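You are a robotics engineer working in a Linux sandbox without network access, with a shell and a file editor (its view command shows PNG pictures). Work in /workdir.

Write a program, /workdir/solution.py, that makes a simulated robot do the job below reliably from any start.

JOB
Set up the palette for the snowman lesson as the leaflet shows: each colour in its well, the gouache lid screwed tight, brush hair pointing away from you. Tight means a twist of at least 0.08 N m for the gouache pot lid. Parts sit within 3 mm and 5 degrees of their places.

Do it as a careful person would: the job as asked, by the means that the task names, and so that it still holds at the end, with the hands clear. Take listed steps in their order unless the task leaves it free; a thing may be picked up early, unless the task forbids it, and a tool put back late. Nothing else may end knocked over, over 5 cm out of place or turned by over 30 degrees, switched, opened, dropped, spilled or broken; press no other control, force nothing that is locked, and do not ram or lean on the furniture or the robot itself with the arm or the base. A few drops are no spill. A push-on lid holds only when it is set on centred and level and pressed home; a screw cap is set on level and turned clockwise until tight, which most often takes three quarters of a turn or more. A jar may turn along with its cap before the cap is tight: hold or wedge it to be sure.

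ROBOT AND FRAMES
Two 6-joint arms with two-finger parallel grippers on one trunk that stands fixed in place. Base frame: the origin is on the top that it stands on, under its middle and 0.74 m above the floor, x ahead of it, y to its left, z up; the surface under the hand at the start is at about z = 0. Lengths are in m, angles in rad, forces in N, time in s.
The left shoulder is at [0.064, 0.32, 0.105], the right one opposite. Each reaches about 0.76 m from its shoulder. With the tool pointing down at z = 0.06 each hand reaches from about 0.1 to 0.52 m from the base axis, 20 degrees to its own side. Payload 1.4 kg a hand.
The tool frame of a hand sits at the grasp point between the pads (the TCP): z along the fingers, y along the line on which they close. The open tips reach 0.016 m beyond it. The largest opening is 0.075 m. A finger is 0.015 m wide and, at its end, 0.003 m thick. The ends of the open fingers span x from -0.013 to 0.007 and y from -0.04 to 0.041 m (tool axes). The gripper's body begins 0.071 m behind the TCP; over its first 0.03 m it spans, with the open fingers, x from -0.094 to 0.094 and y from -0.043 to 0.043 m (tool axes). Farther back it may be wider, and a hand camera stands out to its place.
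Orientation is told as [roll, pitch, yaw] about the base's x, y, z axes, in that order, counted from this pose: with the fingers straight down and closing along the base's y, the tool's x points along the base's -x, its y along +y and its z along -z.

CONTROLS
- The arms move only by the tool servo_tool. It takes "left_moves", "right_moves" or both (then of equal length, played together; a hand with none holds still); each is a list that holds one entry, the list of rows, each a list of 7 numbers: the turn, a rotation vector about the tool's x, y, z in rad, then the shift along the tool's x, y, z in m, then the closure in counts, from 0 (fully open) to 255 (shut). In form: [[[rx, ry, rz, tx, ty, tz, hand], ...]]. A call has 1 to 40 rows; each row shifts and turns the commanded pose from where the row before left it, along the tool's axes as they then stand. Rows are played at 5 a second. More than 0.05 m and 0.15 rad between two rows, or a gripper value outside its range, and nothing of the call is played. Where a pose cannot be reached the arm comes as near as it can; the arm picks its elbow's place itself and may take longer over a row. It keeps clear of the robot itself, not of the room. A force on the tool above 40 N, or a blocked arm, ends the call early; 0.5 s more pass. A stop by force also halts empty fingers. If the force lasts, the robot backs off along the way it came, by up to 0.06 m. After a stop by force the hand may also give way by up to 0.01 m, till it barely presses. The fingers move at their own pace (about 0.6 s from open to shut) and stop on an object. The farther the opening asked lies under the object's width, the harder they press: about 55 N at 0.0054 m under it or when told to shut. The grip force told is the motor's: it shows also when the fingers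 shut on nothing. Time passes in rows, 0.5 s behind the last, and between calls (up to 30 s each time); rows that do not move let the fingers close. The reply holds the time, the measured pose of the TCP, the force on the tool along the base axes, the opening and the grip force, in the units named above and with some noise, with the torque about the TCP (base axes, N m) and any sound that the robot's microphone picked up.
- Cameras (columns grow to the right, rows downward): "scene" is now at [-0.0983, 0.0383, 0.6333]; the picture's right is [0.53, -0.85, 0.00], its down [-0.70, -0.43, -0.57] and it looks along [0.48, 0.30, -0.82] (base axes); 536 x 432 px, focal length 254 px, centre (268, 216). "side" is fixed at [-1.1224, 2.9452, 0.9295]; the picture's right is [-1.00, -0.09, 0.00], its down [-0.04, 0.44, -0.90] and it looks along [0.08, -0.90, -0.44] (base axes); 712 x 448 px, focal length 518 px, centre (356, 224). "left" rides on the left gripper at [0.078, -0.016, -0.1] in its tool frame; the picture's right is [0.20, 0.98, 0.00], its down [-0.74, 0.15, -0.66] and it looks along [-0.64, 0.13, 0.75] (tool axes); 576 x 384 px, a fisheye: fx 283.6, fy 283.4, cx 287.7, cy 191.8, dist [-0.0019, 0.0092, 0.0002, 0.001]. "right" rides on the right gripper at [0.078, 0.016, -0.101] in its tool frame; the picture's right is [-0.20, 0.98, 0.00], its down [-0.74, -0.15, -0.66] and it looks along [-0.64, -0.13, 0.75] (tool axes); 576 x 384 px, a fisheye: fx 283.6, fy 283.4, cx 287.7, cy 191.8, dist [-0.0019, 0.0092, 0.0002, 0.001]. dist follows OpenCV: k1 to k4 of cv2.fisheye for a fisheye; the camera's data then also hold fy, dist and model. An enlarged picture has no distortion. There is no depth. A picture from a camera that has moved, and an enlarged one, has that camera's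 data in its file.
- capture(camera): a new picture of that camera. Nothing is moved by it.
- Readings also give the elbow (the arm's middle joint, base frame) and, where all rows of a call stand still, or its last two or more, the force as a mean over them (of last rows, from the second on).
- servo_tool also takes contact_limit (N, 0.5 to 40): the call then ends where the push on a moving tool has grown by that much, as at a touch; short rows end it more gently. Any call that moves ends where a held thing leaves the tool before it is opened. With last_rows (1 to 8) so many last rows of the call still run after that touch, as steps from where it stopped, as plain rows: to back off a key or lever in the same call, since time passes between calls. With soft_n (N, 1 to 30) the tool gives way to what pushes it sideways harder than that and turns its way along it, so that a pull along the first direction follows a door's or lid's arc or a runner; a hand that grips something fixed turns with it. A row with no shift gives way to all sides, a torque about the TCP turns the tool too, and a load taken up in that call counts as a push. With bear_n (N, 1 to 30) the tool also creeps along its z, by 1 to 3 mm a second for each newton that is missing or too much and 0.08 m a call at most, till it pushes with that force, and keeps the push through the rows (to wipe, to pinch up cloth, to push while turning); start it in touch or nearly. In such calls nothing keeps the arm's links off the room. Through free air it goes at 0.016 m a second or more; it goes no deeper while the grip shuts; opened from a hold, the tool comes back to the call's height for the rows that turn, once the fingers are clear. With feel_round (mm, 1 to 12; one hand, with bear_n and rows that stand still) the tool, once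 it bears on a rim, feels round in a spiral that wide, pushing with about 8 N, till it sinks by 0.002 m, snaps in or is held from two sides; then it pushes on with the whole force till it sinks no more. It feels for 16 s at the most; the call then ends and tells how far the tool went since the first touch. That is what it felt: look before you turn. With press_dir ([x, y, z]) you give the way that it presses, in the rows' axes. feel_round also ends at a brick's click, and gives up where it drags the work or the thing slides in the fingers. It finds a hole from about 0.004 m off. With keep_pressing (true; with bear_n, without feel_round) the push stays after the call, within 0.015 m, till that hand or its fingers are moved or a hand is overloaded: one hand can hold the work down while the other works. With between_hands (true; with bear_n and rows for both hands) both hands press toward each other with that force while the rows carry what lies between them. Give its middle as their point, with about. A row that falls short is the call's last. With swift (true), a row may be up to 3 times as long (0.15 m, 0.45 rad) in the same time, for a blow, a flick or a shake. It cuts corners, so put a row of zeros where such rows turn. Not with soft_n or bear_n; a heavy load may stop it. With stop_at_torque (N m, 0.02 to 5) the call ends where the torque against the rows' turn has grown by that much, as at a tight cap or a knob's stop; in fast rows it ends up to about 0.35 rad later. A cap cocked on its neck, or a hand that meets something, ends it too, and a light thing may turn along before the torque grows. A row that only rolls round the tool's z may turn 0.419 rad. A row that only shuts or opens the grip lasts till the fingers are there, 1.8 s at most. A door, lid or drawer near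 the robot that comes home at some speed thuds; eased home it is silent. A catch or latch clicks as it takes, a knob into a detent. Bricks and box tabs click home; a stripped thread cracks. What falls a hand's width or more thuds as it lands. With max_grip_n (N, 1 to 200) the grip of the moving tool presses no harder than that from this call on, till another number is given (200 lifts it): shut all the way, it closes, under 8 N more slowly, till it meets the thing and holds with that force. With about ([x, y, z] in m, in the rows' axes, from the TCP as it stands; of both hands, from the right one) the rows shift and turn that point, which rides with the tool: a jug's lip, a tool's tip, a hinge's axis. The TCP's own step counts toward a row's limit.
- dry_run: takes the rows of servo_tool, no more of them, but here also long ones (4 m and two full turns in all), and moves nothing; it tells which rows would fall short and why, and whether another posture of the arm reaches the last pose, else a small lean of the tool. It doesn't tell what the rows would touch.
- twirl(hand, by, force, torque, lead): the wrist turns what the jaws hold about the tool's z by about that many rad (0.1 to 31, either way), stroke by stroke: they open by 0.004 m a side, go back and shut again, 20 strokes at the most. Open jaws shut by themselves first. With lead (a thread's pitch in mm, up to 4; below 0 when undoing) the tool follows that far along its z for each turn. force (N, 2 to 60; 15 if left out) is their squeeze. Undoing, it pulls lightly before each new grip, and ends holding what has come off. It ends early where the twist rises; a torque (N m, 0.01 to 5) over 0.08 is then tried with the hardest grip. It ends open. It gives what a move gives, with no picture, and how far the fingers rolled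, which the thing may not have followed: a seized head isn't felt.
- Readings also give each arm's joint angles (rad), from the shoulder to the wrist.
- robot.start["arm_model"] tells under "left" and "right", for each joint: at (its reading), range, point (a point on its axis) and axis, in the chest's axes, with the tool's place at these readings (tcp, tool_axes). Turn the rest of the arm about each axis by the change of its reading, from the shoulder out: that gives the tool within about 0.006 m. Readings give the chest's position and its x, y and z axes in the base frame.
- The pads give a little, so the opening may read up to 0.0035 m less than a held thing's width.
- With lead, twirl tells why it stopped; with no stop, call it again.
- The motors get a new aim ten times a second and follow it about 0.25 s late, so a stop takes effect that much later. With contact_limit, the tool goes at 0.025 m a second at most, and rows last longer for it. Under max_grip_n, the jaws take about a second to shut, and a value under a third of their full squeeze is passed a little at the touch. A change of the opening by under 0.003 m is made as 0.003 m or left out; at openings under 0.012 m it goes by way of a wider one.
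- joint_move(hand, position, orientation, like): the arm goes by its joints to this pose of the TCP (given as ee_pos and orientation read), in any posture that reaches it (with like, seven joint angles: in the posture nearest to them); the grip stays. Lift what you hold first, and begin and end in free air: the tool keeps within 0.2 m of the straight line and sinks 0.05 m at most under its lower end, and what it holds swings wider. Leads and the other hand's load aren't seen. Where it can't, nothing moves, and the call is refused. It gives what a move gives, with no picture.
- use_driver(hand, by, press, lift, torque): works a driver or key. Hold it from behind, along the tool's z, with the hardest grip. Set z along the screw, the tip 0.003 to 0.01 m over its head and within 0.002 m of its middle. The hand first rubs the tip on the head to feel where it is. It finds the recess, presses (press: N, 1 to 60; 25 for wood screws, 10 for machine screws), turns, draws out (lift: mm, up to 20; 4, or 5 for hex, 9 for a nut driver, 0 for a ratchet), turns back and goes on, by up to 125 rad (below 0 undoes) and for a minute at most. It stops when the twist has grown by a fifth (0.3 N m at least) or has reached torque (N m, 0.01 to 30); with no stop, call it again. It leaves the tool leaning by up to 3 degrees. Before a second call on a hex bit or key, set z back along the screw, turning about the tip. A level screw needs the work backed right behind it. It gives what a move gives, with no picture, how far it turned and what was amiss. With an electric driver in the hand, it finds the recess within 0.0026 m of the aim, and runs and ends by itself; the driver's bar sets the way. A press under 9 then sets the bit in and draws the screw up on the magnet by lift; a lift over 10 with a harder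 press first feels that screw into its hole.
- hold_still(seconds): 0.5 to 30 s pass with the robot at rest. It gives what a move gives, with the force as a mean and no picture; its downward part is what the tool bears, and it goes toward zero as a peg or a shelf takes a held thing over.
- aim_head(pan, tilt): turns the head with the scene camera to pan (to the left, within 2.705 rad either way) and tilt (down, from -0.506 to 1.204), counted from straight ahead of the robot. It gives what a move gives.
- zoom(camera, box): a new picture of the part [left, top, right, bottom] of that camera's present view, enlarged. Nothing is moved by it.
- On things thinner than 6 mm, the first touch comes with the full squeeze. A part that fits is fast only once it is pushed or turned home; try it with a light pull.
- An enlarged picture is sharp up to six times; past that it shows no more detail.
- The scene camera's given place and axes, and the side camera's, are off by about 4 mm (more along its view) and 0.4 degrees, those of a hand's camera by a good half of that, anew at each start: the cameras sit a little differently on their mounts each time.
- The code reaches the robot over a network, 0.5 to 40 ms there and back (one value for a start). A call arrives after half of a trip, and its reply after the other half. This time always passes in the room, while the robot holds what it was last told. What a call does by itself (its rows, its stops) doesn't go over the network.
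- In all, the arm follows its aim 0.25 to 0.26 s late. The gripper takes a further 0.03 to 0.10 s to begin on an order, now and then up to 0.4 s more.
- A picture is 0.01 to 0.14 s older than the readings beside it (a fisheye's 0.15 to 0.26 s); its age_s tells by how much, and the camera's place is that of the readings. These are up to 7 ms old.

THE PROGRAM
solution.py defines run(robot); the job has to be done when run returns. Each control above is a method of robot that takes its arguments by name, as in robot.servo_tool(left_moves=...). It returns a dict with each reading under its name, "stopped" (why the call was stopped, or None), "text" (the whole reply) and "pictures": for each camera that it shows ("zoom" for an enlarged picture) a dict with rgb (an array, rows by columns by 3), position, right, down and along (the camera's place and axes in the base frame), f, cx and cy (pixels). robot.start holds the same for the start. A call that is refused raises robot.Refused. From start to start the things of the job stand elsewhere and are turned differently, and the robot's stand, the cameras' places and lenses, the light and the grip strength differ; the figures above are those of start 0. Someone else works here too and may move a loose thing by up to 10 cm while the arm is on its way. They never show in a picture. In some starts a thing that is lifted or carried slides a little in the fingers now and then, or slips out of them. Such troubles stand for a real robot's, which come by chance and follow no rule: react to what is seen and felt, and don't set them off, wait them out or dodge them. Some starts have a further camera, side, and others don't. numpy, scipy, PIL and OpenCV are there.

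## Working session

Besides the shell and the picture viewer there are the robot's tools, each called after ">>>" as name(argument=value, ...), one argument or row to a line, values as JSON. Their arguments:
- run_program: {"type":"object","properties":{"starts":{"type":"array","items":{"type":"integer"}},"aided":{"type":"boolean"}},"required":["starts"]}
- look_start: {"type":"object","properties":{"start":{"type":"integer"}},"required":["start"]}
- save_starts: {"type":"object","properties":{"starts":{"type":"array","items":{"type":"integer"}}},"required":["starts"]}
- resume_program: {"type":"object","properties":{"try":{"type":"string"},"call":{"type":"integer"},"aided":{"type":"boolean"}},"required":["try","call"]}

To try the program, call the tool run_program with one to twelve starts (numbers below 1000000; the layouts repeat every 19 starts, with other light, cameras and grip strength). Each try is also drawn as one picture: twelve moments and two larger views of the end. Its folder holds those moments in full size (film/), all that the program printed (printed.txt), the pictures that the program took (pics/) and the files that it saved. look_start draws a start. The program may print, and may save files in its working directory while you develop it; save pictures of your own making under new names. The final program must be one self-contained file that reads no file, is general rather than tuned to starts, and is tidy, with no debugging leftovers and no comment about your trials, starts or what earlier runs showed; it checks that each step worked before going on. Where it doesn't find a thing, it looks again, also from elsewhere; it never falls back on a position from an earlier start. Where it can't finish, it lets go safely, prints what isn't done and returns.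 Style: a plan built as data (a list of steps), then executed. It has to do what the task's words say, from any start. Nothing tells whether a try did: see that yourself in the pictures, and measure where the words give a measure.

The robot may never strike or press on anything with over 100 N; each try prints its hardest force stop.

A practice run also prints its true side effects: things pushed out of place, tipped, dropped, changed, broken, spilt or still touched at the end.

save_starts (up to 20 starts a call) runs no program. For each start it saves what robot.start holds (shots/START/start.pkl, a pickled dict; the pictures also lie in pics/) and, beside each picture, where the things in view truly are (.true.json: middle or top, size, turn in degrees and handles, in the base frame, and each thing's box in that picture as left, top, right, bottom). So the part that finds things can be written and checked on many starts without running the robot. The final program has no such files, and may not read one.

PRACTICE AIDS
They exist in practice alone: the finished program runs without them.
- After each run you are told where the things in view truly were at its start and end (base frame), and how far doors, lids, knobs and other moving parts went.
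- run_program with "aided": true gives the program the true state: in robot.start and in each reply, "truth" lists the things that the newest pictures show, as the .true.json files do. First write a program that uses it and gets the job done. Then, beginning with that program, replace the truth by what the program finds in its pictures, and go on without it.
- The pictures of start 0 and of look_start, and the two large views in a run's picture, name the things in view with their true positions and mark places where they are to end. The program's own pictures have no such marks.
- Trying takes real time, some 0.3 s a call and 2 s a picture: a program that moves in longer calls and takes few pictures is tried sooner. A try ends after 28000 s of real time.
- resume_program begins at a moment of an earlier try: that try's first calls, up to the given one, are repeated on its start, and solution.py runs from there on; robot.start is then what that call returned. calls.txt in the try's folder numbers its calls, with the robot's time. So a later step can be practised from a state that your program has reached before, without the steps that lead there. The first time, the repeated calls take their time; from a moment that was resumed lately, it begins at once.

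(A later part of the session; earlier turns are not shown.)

View /workdir/v/m0.png

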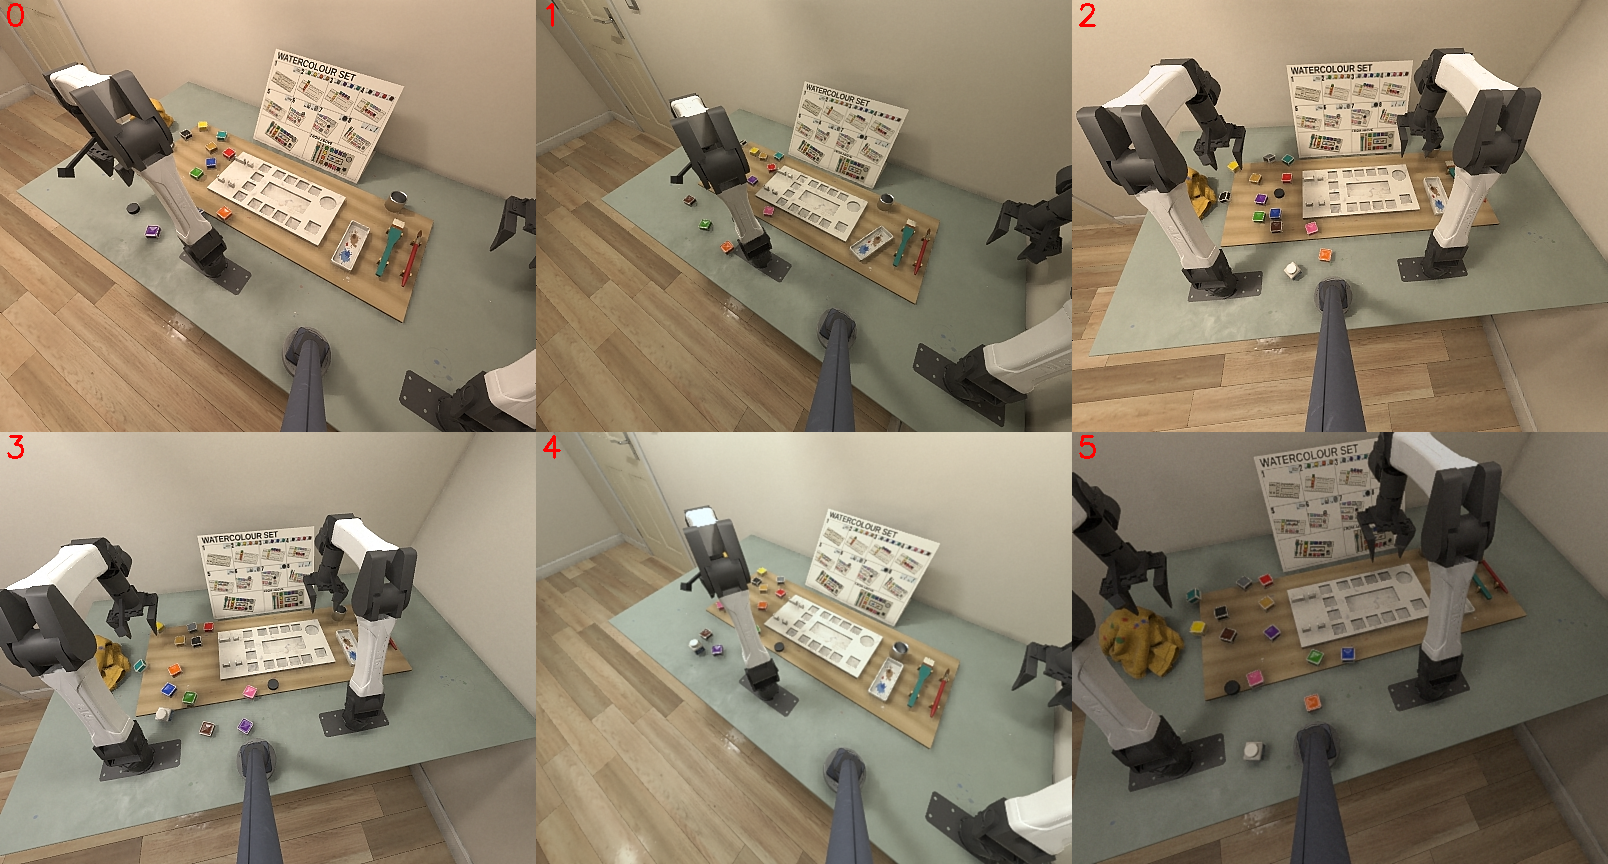

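View /workdir/v/m1.png

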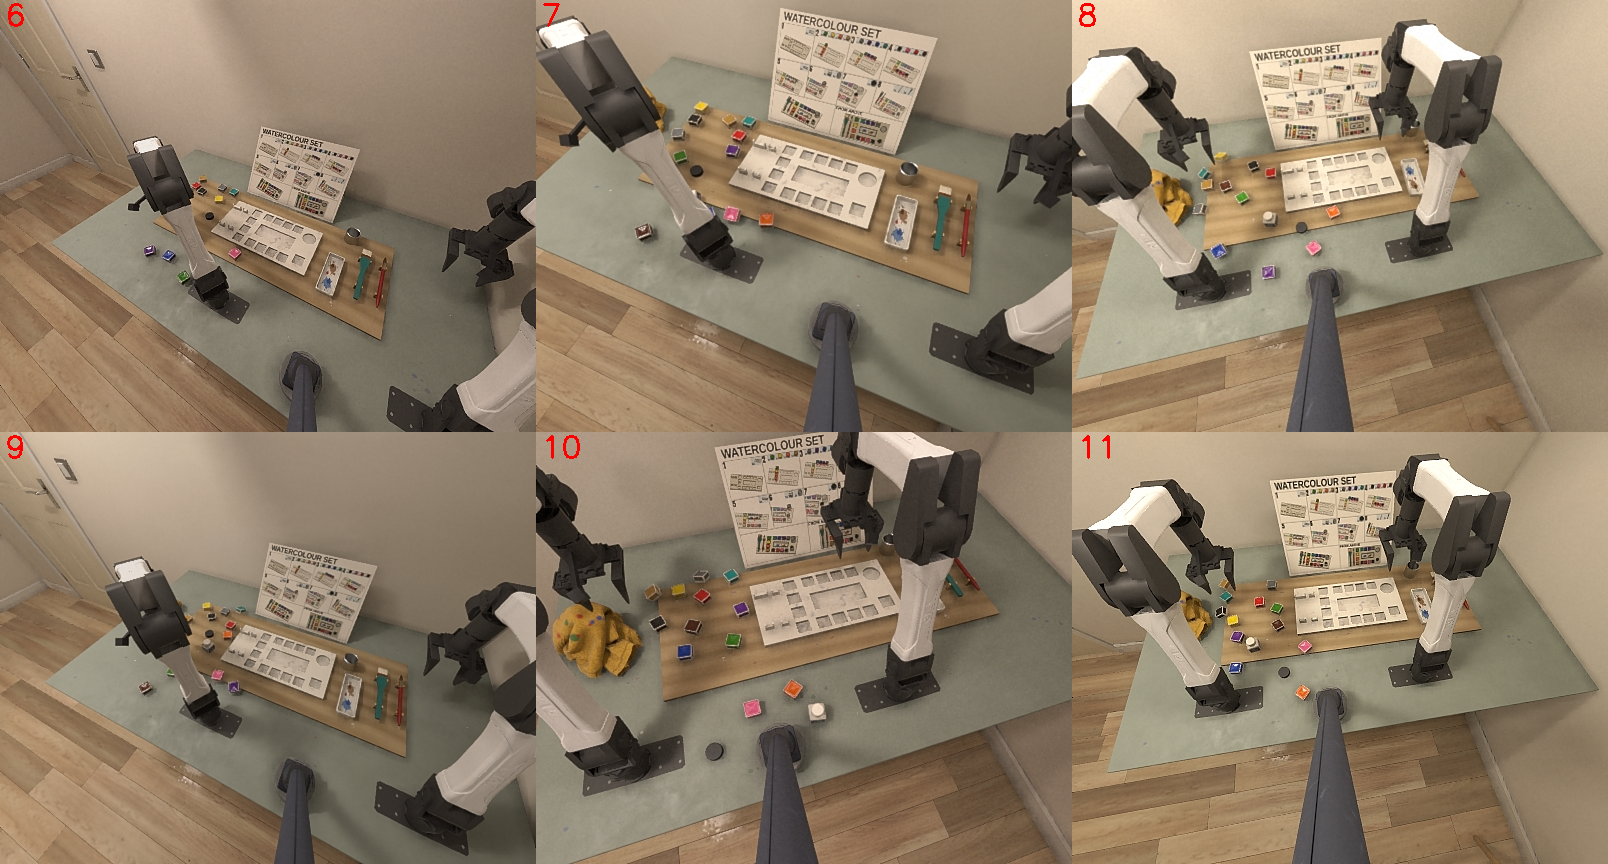

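View /workdir/v/m2.png

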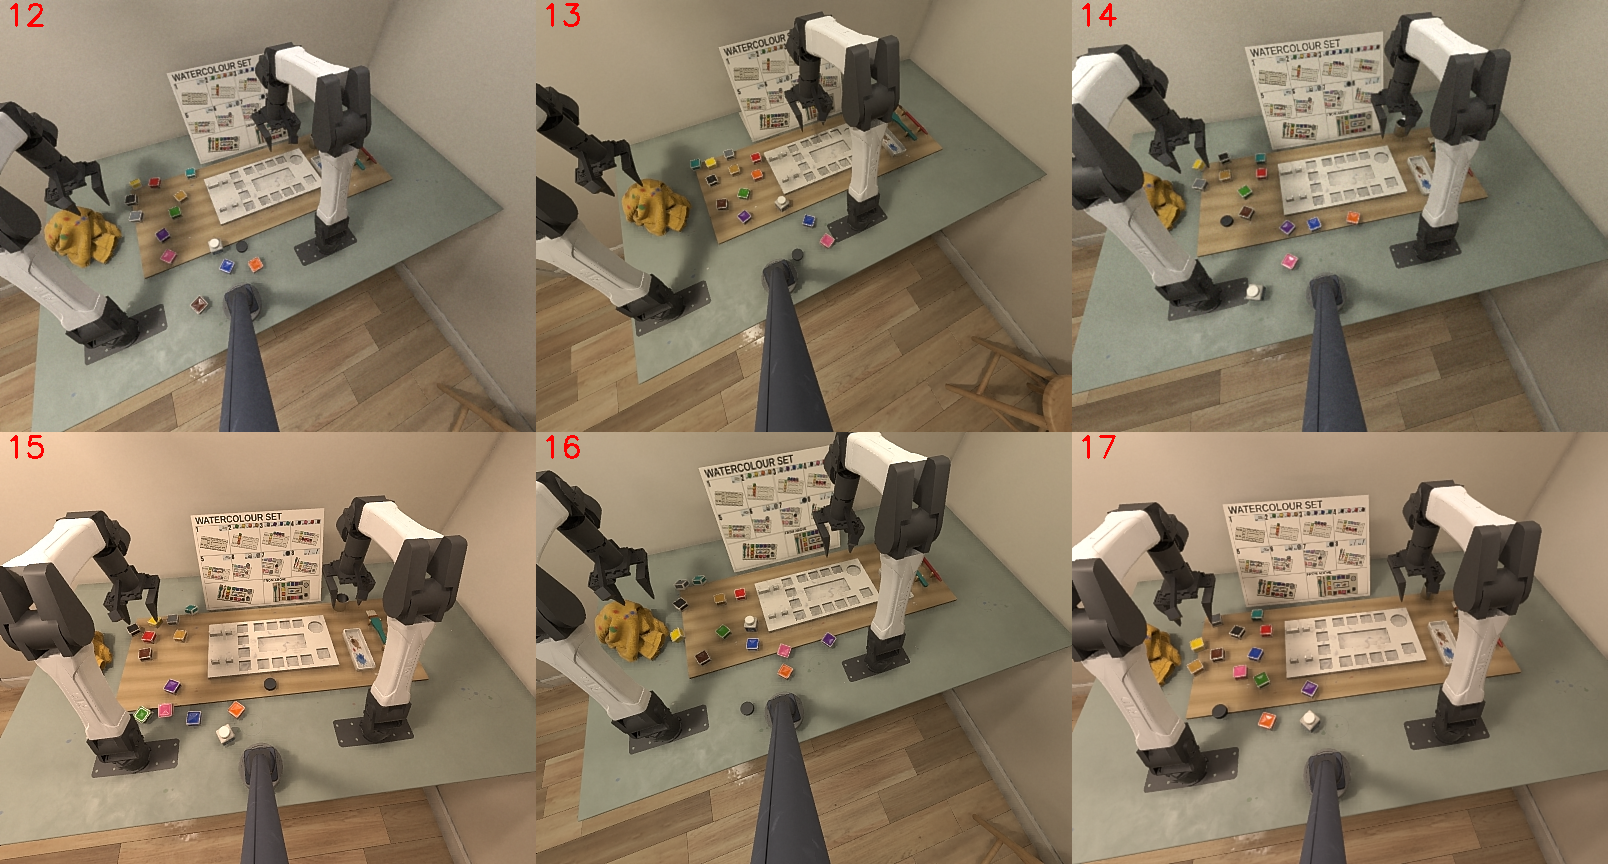

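```bash
cd /workdir; cat > solution.py <<'E'
import numpy as np
def run(robot):
    print(robot.start.get('truth'))
    r=robot.aim_head(pan=0.3,tilt=0.6)
    print(r['text'], r.keys(), r['pictures'].keys())
    r=robot.capture(camera='scene')
    print(r['text'])
    p=r['pictures']['scene']
    def proj(X):
        d=np.array(X)-p['position']
        return p['cx']+p['f']*d@p['right']/(d@p['along']),p['cy']+p['f']*d@p['down']/(d@p['along'])
    for X,h in [((0.56,0.22,0.15),90),((0.58,0.3,0.21),40),((0.58,0.14,0.21),40),((0.54,0.3,0.08),40),((0.54,0.14,0.08),40),((0.35,0.22,0.02),80),((0.35,-0.05,0.02),60)]:
        u,v=proj(X)
        r=robot.zoom(camera='scene',box=[int(u-h),int(v-h*0.8),int(u+h),int(v+h*0.8)])
        print(r['text'],{k:(v.shape if k=='rgb' else v) for k,v in r['pictures']['zoom'].items()})
E
python3 - <<'E'
import json,glob
for s in range(19):
    th={}
    for f in glob.glob(f'/workdir/shots/{s}/pics/*.true.json'):
        j=json.load(open(f))
        for t in j['things']: th[t['name']]=t
        ex=[k for k in j if k not in('things','time_s')]
        if ex: print(ex)
    print('==',s)
    for n,t in sorted(th.items()):
        if 'pan' not in n or t['tilt']!=0 or s==0: print('  ',n,t['centre'],t['size'],t['yaw'],t['tilt'],t['foot_top_z'],[k for k in t if k not in('name','centre','size','yaw','tilt','foot_top_z','box')])
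E
```

```text
== 0
   black paint pan [0.412, 0.715, 0.02] [0.034, 0.034, 0.022] 166.0 0 [0.009, 0.031] []
   cobalt paint pan [0.343, 0.538, 0.02] [0.034, 0.034, 0.022] 130.0 0 [0.009, 0.031] []
   grey paint pan [0.331, 0.726, 0.02] [0.034, 0.034, 0.022] 119.0 0 [0.009, 0.031] []
   leaf green paint pan [0.279, 0.547, 0.02] [0.034, 0.034, 0.022] -1.0 0 [0.009, 0.031] []
   lemon paint pan [0.487, 0.697, 0.02] [0.034, 0.034, 0.022] 43.0 0 [0.009, 0.031] []
   mixing dish [0.3, 0.015, 0.02] [0.15, 0.056, 0.021] 0.0 0 [0.009, 0.03] []
   ochre paint pan [0.406, 0.588, 0.02] [0.034, 0.034, 0.022] 161.0 0 [0.009, 0.031] []
   orange paint pan [0.199, 0.37, 0.02] [0.034, 0.034, 0.022] -99.0 0 [0.009, 0.031] []
   red paint pan [0.414, 0.515, 0.02] [0.034, 0.034, 0.022] 81.0 0 [0.009, 0.031] []
   rose paint pan [0.099, 0.429, 0.011] [0.034, 0.034, 0.022] 43.0 0 [0.0, 0.022] []
   sienna paint pan [0.234, 0.66, 0.02] [0.034, 0.034, 0.022] -24.0 0 [0.009, 0.031] []
   square gouache pot [0.143, 0.434, 0.026] [0.036, 0.036, 0.046] -79.0 62 [-0.001, 0.053] []
   steel dipper [0.505, -0.045, 0.032] [0.05, 0.05, 0.046] -94.0 0 [0.009, 0.055] []
   teal wash brush [0.349, -0.075, 0.029] [0.198, 0.03, 0.009] 0.0 0 [0.025, 0.034] []
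   turquoise paint pan [0.478, 0.597, 0.02] [0.034, 0.034, 0.022] 114.0 0 [0.009, 0.031] []
   violet paint pan [0.044, 0.508, 0.011] [0.034, 0.034, 0.022] 30.0 0 [0.0, 0.022] []
== 1
   black paint pan [0.474, 0.744, 0.017] [0.034, 0.034, 0.022] 0.0 25 [0.0, 0.034] []
   mixing dish [0.291, 0.015, 0.02] [0.15, 0.056, 0.021] -24.0 0 [0.009, 0.03] []
   square gouache pot [0.236, 0.54, 0.032] [0.036, 0.036, 0.046] -73.0 0 [0.009, 0.055] []
   steel dipper [0.472, 0.034, 0.032] [0.05, 0.05, 0.046] -14.0 0 [0.009, 0.055] []
   teal wash brush [0.349, -0.075, 0.029] [0.198, 0.03, 0.009] 0.0 0 [0.025, 0.034] []
== 2
   black paint pan [0.357, 0.346, 0.017] [0.034, 0.034, 0.022] -93.0 24 [0.0, 0.034] []
   grey paint pan [0.526, 0.207, 0.019] [0.034, 0.034, 0.022] -45.0 22 [-0.001, 0.038] []
   mixing dish [0.3, -0.385, 0.02] [0.15, 0.056, 0.021] 0.0 0 [0.009, 0.03] []
   square gouache pot [0.081, 0.109, 0.023] [0.036, 0.036, 0.046] -48.0 0 [0.0, 0.046] []
   steel dipper [0.508, -0.43, 0.032] [0.05, 0.05, 0.046] 66.0 0 [0.009, 0.055] []
   teal wash brush [0.349, -0.475, 0.029] [0.198, 0.03, 0.009] 0.0 0 [0.025, 0.034] []
== 3
   mixing dish [0.3, -0.385, 0.02] [0.15, 0.056, 0.021] 0.0 0 [0.009, 0.03] []
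   square gouache pot [0.163, 0.244, 0.028] [0.036, 0.036, 0.046] -20.0 16 [0.0, 0.056] []
   steel dipper [0.457, -0.4, 0.032] [0.05, 0.05, 0.046] 25.0 0 [0.009, 0.055] []
   teal wash brush [0.349, -0.475, 0.029] [0.198, 0.03, 0.009] 0.0 0 [0.025, 0.034] []
   turquoise paint pan [0.348, 0.34, 0.019] [0.034, 0.034, 0.022] 28.0 25 [-0.001, 0.039] []
== 4
   mixing dish [0.3, 0.015, 0.02] [0.15, 0.056, 0.021] 0.0 0 [0.009, 0.03] []
   square gouache pot [0.036, 0.602, 0.023] [0.036, 0.036, 0.046] -99.0 0 [0.0, 0.046] []
   steel dipper [0.413, 0.022, 0.032] [0.05, 0.05, 0.046] 180.0 0 [0.009, 0.055] []
   teal wash brush [0.349, -0.075, 0.029] [0.198, 0.03, 0.009] 0.0 0 [0.025, 0.034] []
== 5
   mixing dish [0.3, -0.485, 0.02] [0.15, 0.056, 0.021] 0.0 0 [0.009, 0.03] []
   square gouache pot [0.029, 0.133, 0.023] [0.036, 0.036, 0.046] 163.0 0 [0.0, 0.046] []
   steel dipper [0.49, -0.491, 0.032] [0.05, 0.05, 0.046] 106.0 0 [0.009, 0.055] []
   teal wash brush [0.349, -0.575, 0.029] [0.198, 0.03, 0.009] 0.0 0 [0.025, 0.034] []
   turquoise paint pan [0.508, 0.245, 0.016] [0.034, 0.034, 0.022] 0.0 24 [0.0, 0.033] []
== 6
   mixing dish [0.3, 0.015, 0.02] [0.15, 0.056, 0.021] 0.0 0 [0.009, 0.03] []
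   square gouache pot [0.191, 0.512, 0.032] [0.036, 0.036, 0.046] -80.0 0 [0.009, 0.055] []
   steel dipper [0.48, -0.011, 0.032] [0.05, 0.05, 0.046] 86.0 0 [0.009, 0.055] []
   teal wash brush [0.349, -0.075, 0.029] [0.198, 0.03, 0.009] 0.0 0 [0.025, 0.034] []
== 7
   mixing dish [0.3, -0.085, 0.02] [0.15, 0.056, 0.021] 0.0 0 [0.009, 0.03] []
   rose paint pan [0.17, 0.324, 0.017] [0.034, 0.034, 0.022] 3.0 26 [-0.001, 0.034] []
   square gouache pot [0.168, 0.444, 0.029] [0.036, 0.036, 0.046] 116.0 19 [-0.001, 0.059] []
   steel dipper [0.449, -0.068, 0.032] [0.05, 0.05, 0.046] -111.0 0 [0.009, 0.055] []
   teal wash brush [0.349, -0.175, 0.029] [0.198, 0.03, 0.009] 0.0 0 [0.025, 0.034] []
== 8
   cobalt paint pan [0.165, 0.284, 0.016] [0.034, 0.034, 0.022] 22.0 23 [0.0, 0.033] []
   grey paint pan [0.317, 0.347, 0.017] [0.034, 0.034, 0.022] 166.0 18 [0.0, 0.034] []
   lemon paint pan [0.528, 0.289, 0.018] [0.034, 0.034, 0.022] 66.0 21 [-0.001, 0.036] []
   mixing dish [0.297, -0.366, 0.02] [0.15, 0.056, 0.021] 174.0 0 [0.009, 0.03] []
   square gouache pot [0.23, 0.128, 0.032] [0.036, 0.036, 0.046] 77.0 0 [0.009, 0.055] []
   steel dipper [0.513, -0.44, 0.032] [0.05, 0.05, 0.046] -34.0 0 [0.009, 0.055] []
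   teal wash brush [0.349, -0.475, 0.029] [0.198, 0.03, 0.009] 0.0 0 [0.025, 0.034] []
   turquoise paint pan [0.459, 0.341, 0.019] [0.034, 0.034, 0.022] 37.0 22 [-0.001, 0.038] []
== 9
   mixing dish [0.3, -0.085, 0.02] [0.15, 0.056, 0.021] 0.0 0 [0.009, 0.03] []
   square gouache pot [0.281, 0.453, 0.032] [0.036, 0.036, 0.046] 80.0 0 [0.009, 0.055] []
   steel dipper [0.424, -0.06, 0.032] [0.05, 0.05, 0.046] -95.0 0 [0.009, 0.055] []
   teal wash brush [0.349, -0.175, 0.029] [0.198, 0.03, 0.009] 0.0 0 [0.025, 0.034] []
   turquoise paint pan [0.53, 0.448, 0.017] [0.034, 0.034, 0.022] -22.0 19 [0.0, 0.035] []
   violet paint pan [0.172, 0.274, 0.018] [0.034, 0.034, 0.022] 33.0 20 [-0.001, 0.036] []
== 10
   grey paint pan [0.527, 0.107, 0.018] [0.034, 0.034, 0.022] -27.0 21 [-0.001, 0.036] []
   mixing dish [0.3, -0.485, 0.02] [0.15, 0.056, 0.021] 0.0 0 [0.009, 0.03] []
   ochre paint pan [0.503, 0.243, 0.018] [0.034, 0.034, 0.022] -167.0 23 [-0.001, 0.036] []
   square gouache pot [0.053, -0.095, 0.023] [0.036, 0.036, 0.046] -99.0 0 [0.0, 0.046] []
   steel dipper [0.486, -0.463, 0.032] [0.05, 0.05, 0.046] 97.0 0 [0.009, 0.055] []
   teal wash brush [0.349, -0.575, 0.029] [0.198, 0.03, 0.009] 0.0 0 [0.025, 0.034] []
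== 11
   black paint pan [0.384, 0.345, 0.017] [0.034, 0.034, 0.022] 1.0 25 [0.0, 0.034] []
   mixing dish [0.3, -0.385, 0.02] [0.15, 0.056, 0.021] 0.0 0 [0.009, 0.03] []
   ochre paint pan [0.514, 0.341, 0.019] [0.034, 0.034, 0.022] 141.0 22 [-0.001, 0.038] []
   square gouache pot [0.229, 0.224, 0.032] [0.036, 0.036, 0.046] -79.0 0 [0.009, 0.055] []
   steel dipper [0.467, -0.387, 0.032] [0.05, 0.05, 0.046] -84.0 0 [0.009, 0.055] []
   teal wash brush [0.349, -0.475, 0.029] [0.198, 0.03, 0.009] 0.0 0 [0.025, 0.034] []
== 12
   lemon paint pan [0.53, 0.208, 0.017] [0.034, 0.034, 0.022] 16.0 20 [0.0, 0.035] []
   mixing dish [0.306, -0.453, 0.02] [0.15, 0.056, 0.021] -178.0 0 [0.009, 0.03] []
   square gouache pot [0.182, 0.016, 0.032] [0.036, 0.036, 0.046] -3.0 0 [0.009, 0.055] []
   steel dipper [0.45, -0.485, 0.032] [0.05, 0.05, 0.046] -90.0 0 [0.009, 0.055] []
   teal wash brush [0.349, -0.575, 0.029] [0.198, 0.03, 0.009] 0.0 0 [0.025, 0.034] []
== 13
   mixing dish [0.3, -0.585, 0.02] [0.15, 0.056, 0.021] 0.0 0 [0.009, 0.03] []
   square gouache pot [0.215, -0.098, 0.032] [0.036, 0.036, 0.046] -74.0 0 [0.009, 0.055] []
   steel dipper [0.44, -0.618, 0.032] [0.05, 0.05, 0.046] 85.0 0 [0.009, 0.055] []
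   teal wash brush [0.349, -0.675, 0.029] [0.198, 0.03, 0.009] 0.0 0 [0.025, 0.034] []
== 14
   lemon paint pan [0.504, 0.339, 0.019] [0.034, 0.034, 0.022] 144.0 24 [-0.001, 0.039] []
   mixing dish [0.3, -0.385, 0.02] [0.15, 0.056, 0.021] 0.0 0 [0.009, 0.03] []
   square gouache pot [0.044, 0.175, 0.023] [0.036, 0.036, 0.046] -106.0 0 [0.0, 0.046] []
   steel dipper [0.512, -0.383, 0.032] [0.05, 0.05, 0.046] 80.0 0 [0.009, 0.055] []
   teal wash brush [0.349, -0.475, 0.029] [0.198, 0.03, 0.009] 0.0 0 [0.025, 0.034] []
== 15
   leaf green paint pan [0.162, 0.297, 0.016] [0.034, 0.034, 0.022] 144.0 14 [0.0, 0.032] []
   mixing dish [0.3, -0.335, 0.02] [0.15, 0.056, 0.021] 0.0 0 [0.009, 0.03] []
   rose paint pan [0.168, 0.238, 0.016] [0.034, 0.034, 0.022] 0.0 22 [0.0, 0.033] []
   square gouache pot [0.085, 0.081, 0.023] [0.036, 0.036, 0.046] 115.0 0 [0.0, 0.046] []
   steel dipper [0.493, -0.332, 0.032] [0.05, 0.05, 0.046] -145.0 0 [0.009, 0.055] []
   teal wash brush [0.349, -0.425, 0.029] [0.198, 0.03, 0.009] 0.0 0 [0.025, 0.034] []
   turquoise paint pan [0.53, 0.196, 0.017] [0.034, 0.034, 0.022] 59.0 18 [0.0, 0.035] []
== 16
   grey paint pan [0.527, 0.221, 0.018] [0.034, 0.034, 0.022] -113.0 22 [-0.001, 0.037] []
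   lemon paint pan [0.327, 0.25, 0.016] [0.034, 0.034, 0.022] -171.0 21 [0.0, 0.032] []
   mixing dish [0.3, -0.485, 0.02] [0.15, 0.056, 0.021] 0.0 0 [0.009, 0.03] []
   rose paint pan [0.174, -0.047, 0.018] [0.034, 0.034, 0.022] 56.0 21 [-0.001, 0.037] []
   square gouache pot [0.289, 0.025, 0.032] [0.036, 0.036, 0.046] 160.0 0 [0.009, 0.055] []
   steel dipper [0.511, -0.539, 0.032] [0.05, 0.05, 0.046] -4.0 0 [0.009, 0.055] []
   teal wash brush [0.349, -0.575, 0.029] [0.198, 0.03, 0.009] 0.0 0 [0.025, 0.034] []
   turquoise paint pan [0.527, 0.16, 0.018] [0.034, 0.034, 0.022] 66.0 22 [-0.001, 0.037] []
   violet paint pan [0.167, -0.186, 0.017] [0.034, 0.034, 0.022] 40.0 16 [0.0, 0.034] []
== 17
   mixing dish [0.3, -0.385, 0.02] [0.15, 0.056, 0.021] 0.0 0 [0.009, 0.03] []
   square gouache pot [0.124, 0.027, 0.023] [0.036, 0.036, 0.046] -139.0 0 [0.0, 0.046] []
   steel dipper [0.505, -0.406, 0.032] [0.05, 0.05, 0.046] 140.0 0 [0.009, 0.055] []
   teal wash brush [0.349, -0.475, 0.029] [0.198, 0.03, 0.009] 0.0 0 [0.025, 0.034] []
== 18
   mixing dish [0.3, -0.485, 0.02] [0.15, 0.056, 0.021] 0.0 0 [0.009, 0.03] []
   red paint pan [0.523, 0.245, 0.017] [0.034, 0.034, 0.022] 11.0 21 [0.0, 0.035] []
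   square gouache pot [0.285, 0.027, 0.032] [0.036, 0.036, 0.046] 59.0 0 [0.009, 0.055] []
   steel dipper [0.434, -0.457, 0.032] [0.05, 0.05, 0.046] -81.0 0 [0.009, 0.055] []
   teal wash brush [0.349, -0.575, 0.029] [0.198, 0.03, 0.009] 0.0 0 [0.025, 0.034] []
```

>>> run_program(
  starts=[0],
  aided=true,
)

```text
start 0: the program ran to its end; ended at 2 s after 9 calls; force stops 0; side effects: none; picture: runs/002_start0/film.png
truly, at the start (base frame, m): ochre paint pan middle [0.406, 0.588, 0.02], turned 161.0 degrees; orange paint pan middle [0.199, 0.37, 0.02], turned -99.0 degrees; lemon paint pan middle [0.487, 0.697, 0.02], turned 43.0 degrees; leaf green paint pan middle [0.279, 0.547, 0.02], turned -1.0 degrees; turquoise paint pan middle [0.478, 0.597, 0.02], turned 114.0 degrees; cobalt paint pan middle [0.343, 0.538, 0.02], turned 130.0 degrees; violet paint pan middle [0.044, 0.508, 0.011], turned 30.0 degrees; grey paint pan middle [0.331, 0.726, 0.02], turned 119.0 degrees; sienna paint pan middle [0.234, 0.66, 0.02], turned -24.0 degrees; red paint pan middle [0.414, 0.515, 0.02], turned 81.0 degrees; rose paint pan middle [0.099, 0.429, 0.011], turned 43.0 degrees; black paint pan middle [0.412, 0.715, 0.02], turned 166.0 degrees; mixing dish middle [0.3, 0.015, 0.02], turned 0.0 degrees; steel dipper middle [0.505, -0.045, 0.032], turned -94.0 degrees; square gouache pot middle [0.143, 0.434, 0.026], turned -79.0 degrees; teal wash brush middle [0.349, -0.075, 0.029], turned 0.0 degrees
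truly, at the end (base frame, m): ochre paint pan middle [0.406, 0.588, 0.02], turned 161.0 degrees; orange paint pan middle [0.199, 0.37, 0.02], turned -99.0 degrees; lemon paint pan middle [0.487, 0.697, 0.02], turned 43.0 degrees; leaf green paint pan middle [0.279, 0.547, 0.02], turned -1.0 degrees; turquoise paint pan middle [0.478, 0.597, 0.02], turned 114.0 degrees; cobalt paint pan middle [0.343, 0.538, 0.02], turned 130.0 degrees; violet paint pan middle [0.044, 0.508, 0.011], turned 30.0 degrees; grey paint pan middle [0.331, 0.726, 0.02], turned 119.0 degrees; sienna paint pan middle [0.234, 0.66, 0.02], turned -24.0 degrees; red paint pan middle [0.414, 0.515, 0.02], turned 81.0 degrees; rose paint pan middle [0.099, 0.429, 0.011], turned 43.0 degrees; black paint pan middle [0.412, 0.715, 0.02], turned 166.0 degrees; mixing dish middle [0.3, 0.015, 0.02], turned 0.0 degrees; steel dipper middle [0.505, -0.045, 0.032], turned -94.0 degrees; square gouache pot middle [0.143, 0.434, 0.026], turned -79.0 degrees; teal wash brush middle [0.349, -0.075, 0.029], turned 0.0 degrees
ntation', 'left_contact_force', 'left_moment', 'left_width', 'left_gripper_force', 'left_joint angles', 'left_elbow', 'right_ee_pos', 'right_orientation', 'right_contact_force', 'right_moment', 'right_width', 'right_gripper_force', 'right_joint angles', 'right_elbow', 'chest position', 'chest axes', 'head pan, tilt', 'truth', 'pictures']) dict_keys([])
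taken
2.98 times; it has an f, cx and cy of its own {'position': array([-0.0746,  0.0266,  0.6632]), 'right': array([ 0.2972, -0.9548,  0.    ]), 'down': array([-0.5386, -0.1677, -0.8257]), 'along': array([ 0.7884,  0.2454, -0.5641]), 'f': 755.8, 'cx': 265.0, 'cy': 174.3, 'age_s': 0.124, 'rgb': (432, 536, 3)}
6.70 times; it has an f, cx and cy of its own {'position': array([-0.0746,  0.0266,  0.6632]), 'right': array([ 0.2972, -0.9548,  0.    ]), 'down': array([-0.5386, -0.1677, -0.8257]), 'along': array([ 0.7884,  0.2454, -0.5641]), 'f': 1700.6, 'cx': 408.7, 'cy': 269.6, 'age_s': 0.121, 'rgb': (432, 536, 3)}
6.70 times; it has an f, cx and cy of its own {'position': array([-0.0746,  0.0266,  0.6632]), 'right': array([ 0.2972, -0.9548,  0.    ]), 'down': array([-0.5386, -0.1676, -0.8257]), 'along': array([ 0.7884,  0.2454, -0.5641]), 'f': 1700.6, 'cx': 87.1, 'cy': 216.0, 'age_s': 0.094, 'rgb': (432, 536, 3)}
6.70 times; it has an f, cx and cy of its own {'position': array([-0.0746,  0.0266,  0.6632]), 'right': array([ 0.2972, -0.9548,  0.    ]), 'down': array([-0.5386, -0.1676, -0.8257]), 'along': array([ 0.7884,  0.2454, -0.5641]), 'f': 1700.6, 'cx': 422.1, 'cy': 15.0, 'age_s': 0.124, 'rgb': (432, 536, 3)}
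6.70 times; it has an f, cx and cy of its own {'position': array([-0.0746,  0.0266,  0.6632]), 'right': array([ 0.2972, -0.9548,  0.    ]), 'down': array([-0.5386, -0.1676, -0.8257]), 'along': array([ 0.7884,  0.2454, -0.5641]), 'f': 1700.6, 'cx': 120.6, 'cy': -45.3, 'age_s': 0.097, 'rgb': (432, 536, 3)}
3.35 times; it has an f, cx and cy of its own {'position': array([-0.0746,  0.0266,  0.6632]), 'right': array([ 0.2972, -0.9548,  0.    ]), 'down': array([-0.5386, -0.1676, -0.8257]), 'along': array([ 0.7884,  0.2454, -0.5641]), 'f': 850.3, 'cx': 335.0, 'cy': -88.9, 'age_s': 0.094, 'rgb': (432, 536, 3)}
4.47 times; it has an f, cx and cy of its own {'position': array([-0.0746,  0.0266,  0.6632]), 'right': array([ 0.2972, -0.9548,  0.    ]), 'down': array([-0.5386, -0.1676, -0.8257]), 'along': array([ 0.7884,  0.2454, -0.5641]), 'f': 1133.7, 'cx': -62.5, 'cy': -306.6, 'age_s': 0.124, 'rgb': (432, 536, 3)}
```

```bash
cd /workdir; ls -R runs/002_start0 | head -60; cat runs/002_start0/calls.txt; python3 -c "
import cv2,numpy as np,glob
fs=sorted(glob.glob('runs/002_start0/pics/*zoom*.png'));print(fs)
a=[cv2.imread(f) for f in fs]
m=np.vstack([np.hstack(a[1:3]),np.hstack(a[3:5])]);cv2.imwrite('v/a.png',cv2.resize(m,None,fx=1.6,fy=1.6,interpolation=cv2.INTER_CUBIC))
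m=np.hstack([a[0],a[5],a[6]]);cv2.imwrite('v/b.png',m)
"
```

```text
runs/002_start0:
calls.txt
film
film.png
pics
printed.txt
solution.py

runs/002_start0/film:
00_0s.png
01_0s.png
02_0s.png
03_1s.png
04_1s.png
05_1s.png
06_1s.png
07_1s.png
08_1s.png
09_2s.png
10_2s.png
11_2s.png

runs/002_start0/pics:
000_left.json
000_left.png
000_right.json
000_right.png
000_scene.json
000_scene.png
000_side.json
000_side.png
002_scene.json
002_scene.png
003_zoom.json
003_zoom.png
004_zoom.json
004_zoom.png
005_zoom.json
005_zoom.png
006_zoom.json
006_zoom.png
007_zoom.json
007_zoom.png
008_zoom.json
008_zoom.png
009_zoom.json
009_zoom.png
1 1.3 s aim_head
2 1.3 s capture
3 1.3 s zoom
4 1.4 s zoom
5 1.4 s zoom
6 1.4 s zoom
7 1.5 s zoom
8 1.5 s zoom
9 1.5 s zoom
['runs/002_start0/pics/003_zoom.png', 'runs/002_start0/pics/004_zoom.png', 'runs/002_start0/pics/005_zoom.png', 'runs/002_start0/pics/006_zoom.png', 'runs/002_start0/pics/007_zoom.png', 'runs/002_start0/pics/008_zoom.png', 'runs/002_start0/pics/009_zoom.png']
```

View /workdir/v/a.png

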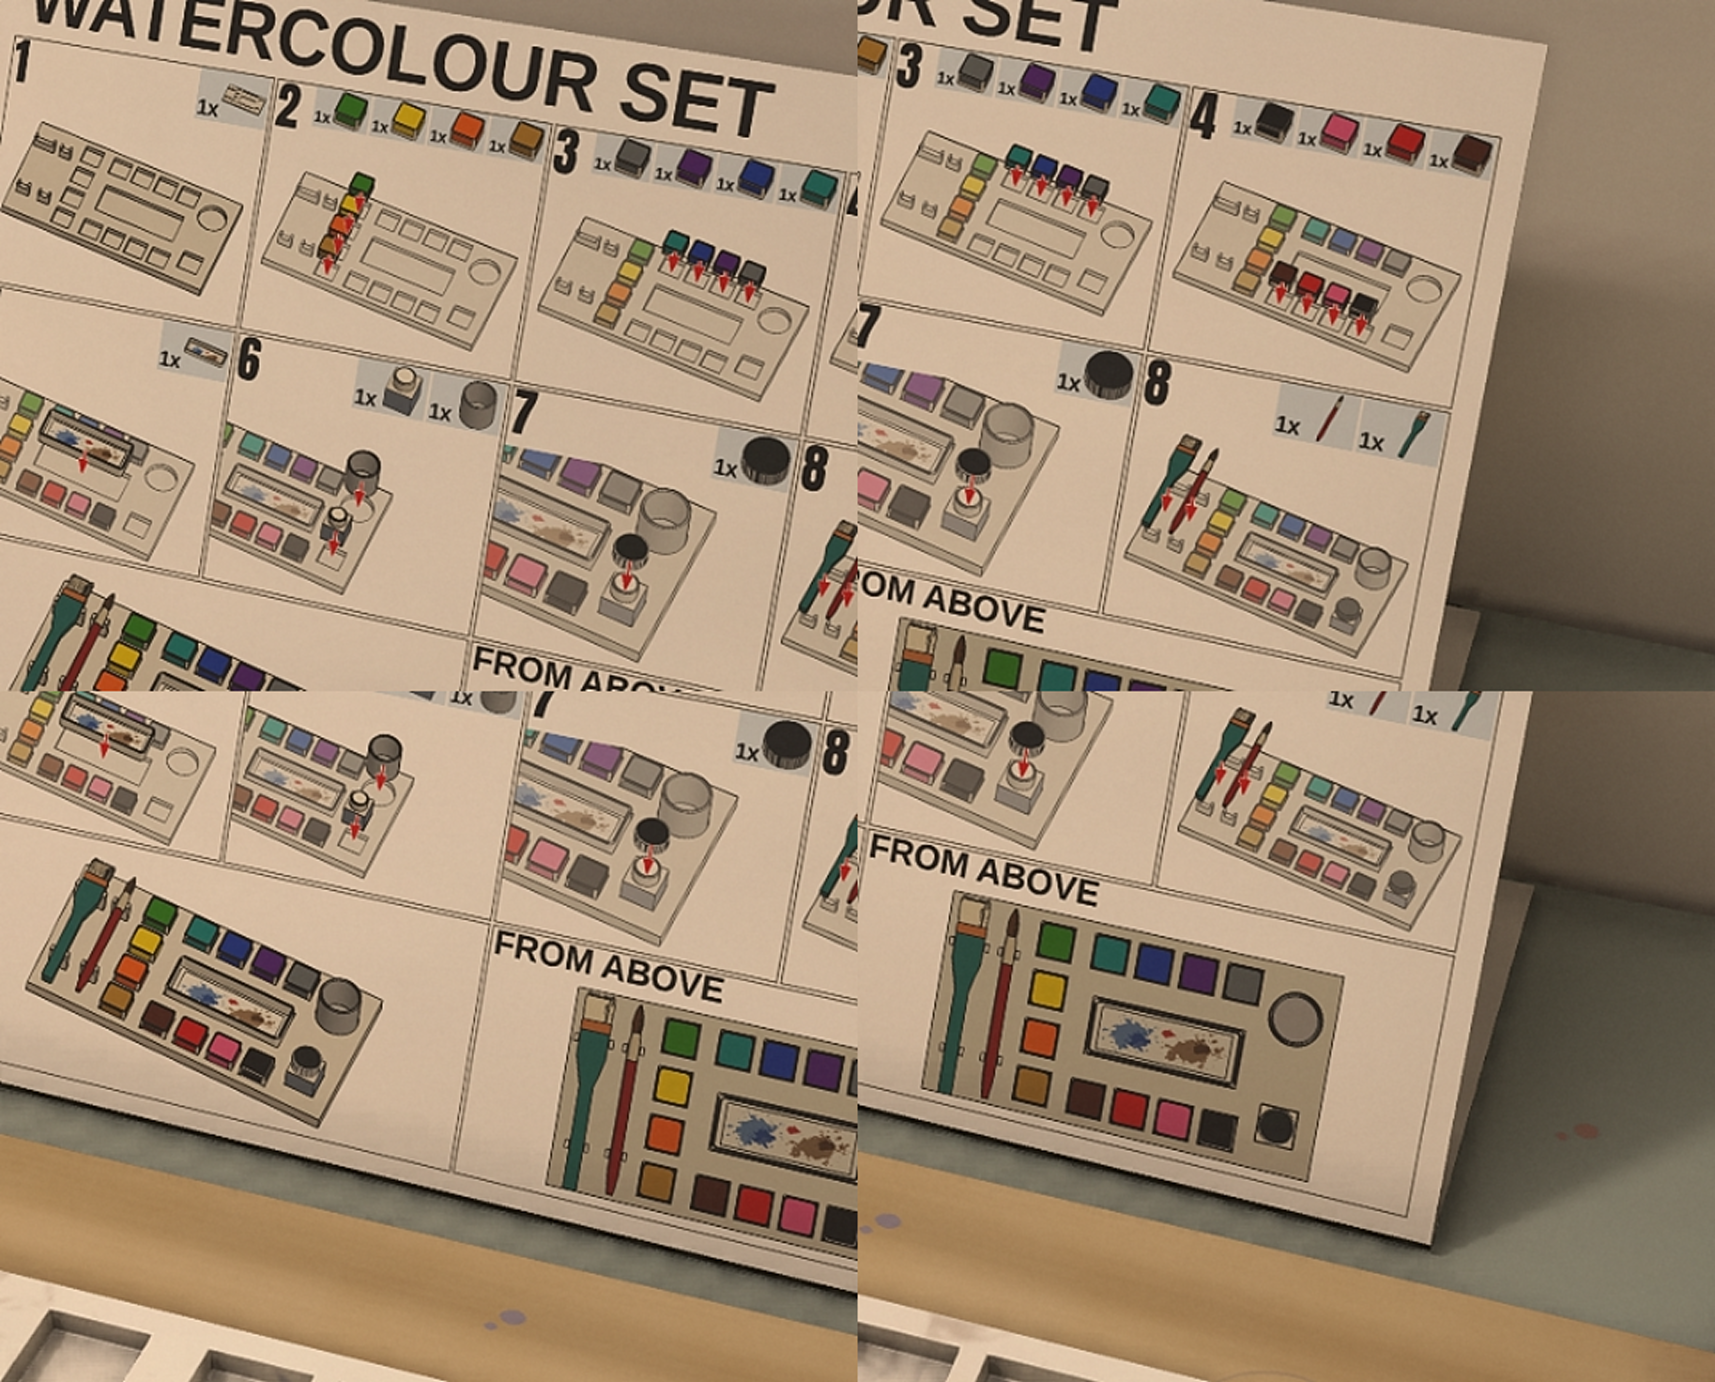

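View /workdir/v/b.png

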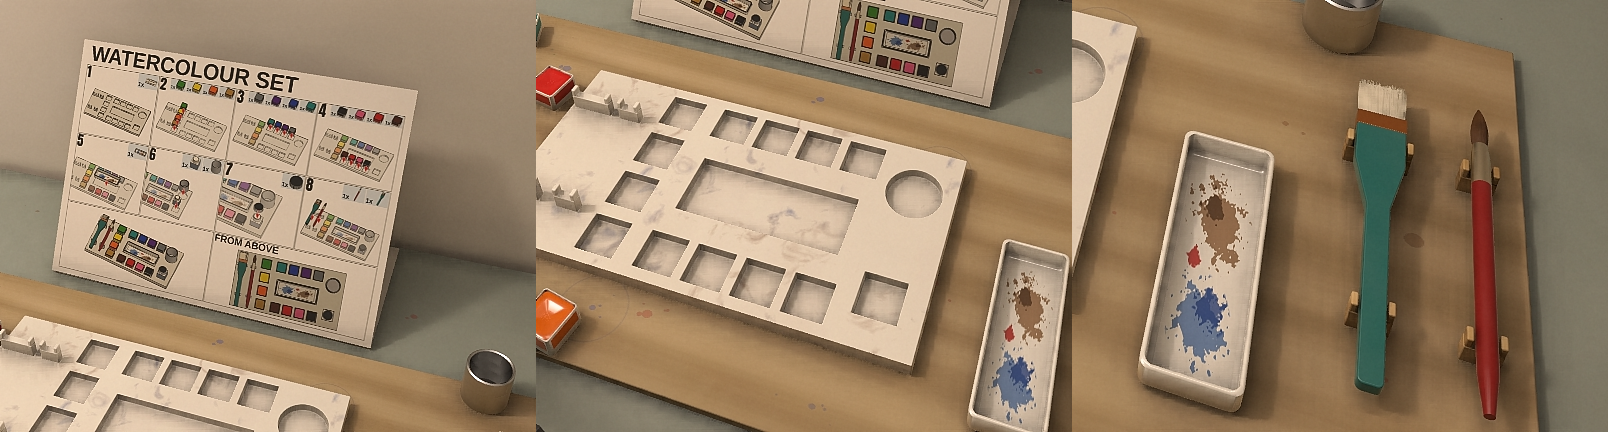

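View /workdir/runs/002_start0/film.png

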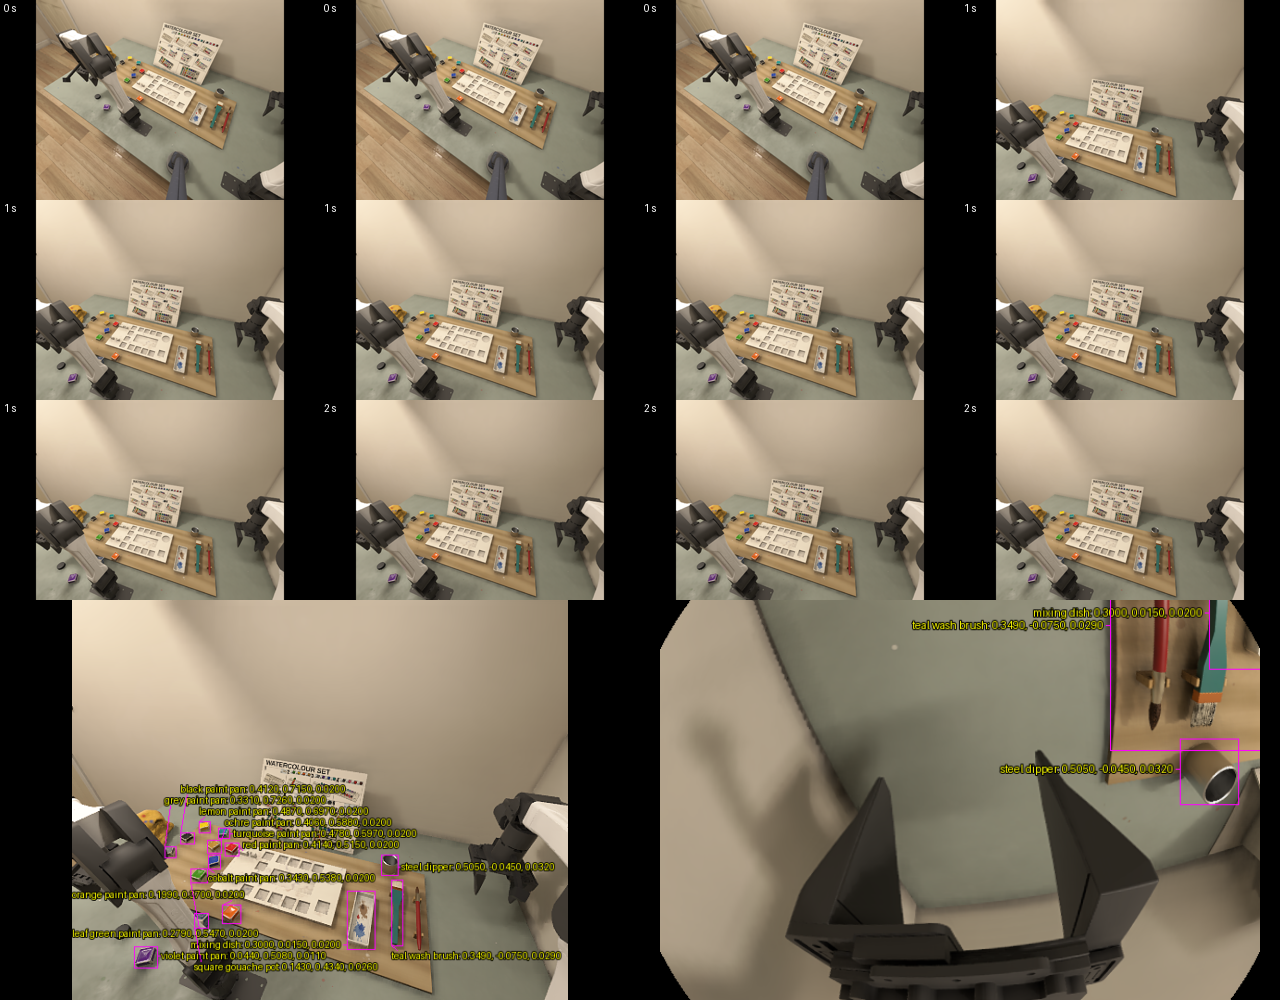

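```bash
cd /workdir
cat > solution.py <<'E'
import numpy as np, time, pickle, os, sys
from scipy.spatial.transform import Rotation as Rot
D=np.diag([-1.,1,-1])
def run(robot):
    print(os.getcwd(), sys.path, os.cpu_count())
    try: print(os.listdir('/workdir'))
    except Exception as e: print(e)
    log=[]
    def pose(r,h): return np.array(r[h+'_ee_pos']), Rot.from_euler('xyz',r[h+'_orientation']).as_matrix()@D
    cmd={h:pose(robot.start,h) for h in('left','right')}
    def call(n,**k):
        t=time.time(); r=getattr(robot,n)(**k); log.append((n,k,dict(r))); 
        return r,time.time()-t
    def go(h,p,yaw,g=0,still=0,**kw):
        p0,R0=cmd[h]; R1=Rot.from_euler('z',yaw).as_matrix()@D; p=np.array(p)
        w=Rot.from_matrix(R0.T@R1).as_rotvec()
        n=int(max(1,np.ceil(np.linalg.norm(p-p0)/0.03),np.ceil(np.linalg.norm(w)/0.12)))
        rows=[];R=R0
        for i in range(n):
            rows.append([*(w/n),*(R.T@(p-p0)/n),g]); R=R@Rot.from_rotvec(w/n).as_matrix()
        rows+=[[0]*6+[g]]*still
        r,dt=call('servo_tool',**{h+'_moves':[[[float(x) for x in q] for q in rows]]},**kw)
        cmd[h]=(p,R1)
        q,Q=pose(r,h)
        print(h,p,yaw,'rows',len(rows),'dt %.2f'%dt,'clk',r['clock'],'err',np.round((q-p)*1e3,1),np.round(np.degrees(Rot.from_matrix(Q@R1.T).as_rotvec()),2),r[h+'_contact_force'],r['stopped'],list(r['pictures']))
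        return r
    r=go('left',[0.35,0.3,0.2],0); print(r['text'])
    for i in range(3): go('left',[0.35,0.3,0.2],0)
    for i in range(1,7): go('left',[0.35+0.001*i,0.3,0.2],0)
    for i in range(1,7): go('left',[0.356,0.3+0.001*i,0.2],0)
    for i in range(1,7): go('left',[0.356,0.306,0.2-0.001*i],0)
    for p,y in [([0.35,0.25,0.2],0),([0.35,0.25,0.12],0),([0.35,0.35,0.08],0),([0.35,0.35,0.08],1.57),([0.35,0.2,0.08],1.57),([0.35,0.2,0.15],1.57),([0.35,0.2,0.15],-1.57),([0.3,0.15,0.08],-1.57),([0.3,0.1,0.08],0),([0.35,-0.05,0.1],0),([0.35,0.6,0.1],0),([0.15,0.55,0.12],0.8)]:
        go('left',p,y,still=1)
        r,dt=call('capture',camera='left'); print('cap',dt)
    r,dt=call('zoom',camera='left',box=[144,96,432,288]); print(dt,r['text'])
    r,dt=call('dry_run',left_moves=[[[0,0,0,0,-0.9,0,0]]]); print(dt,r)
    r,dt=call('dry_run',left_moves=[[[0,0,0,0,0,-0.05,0]]]); print(dt,r)
    pickle.dump(log,open('log.pkl','wb'))
E
```

```text
(no output)
```

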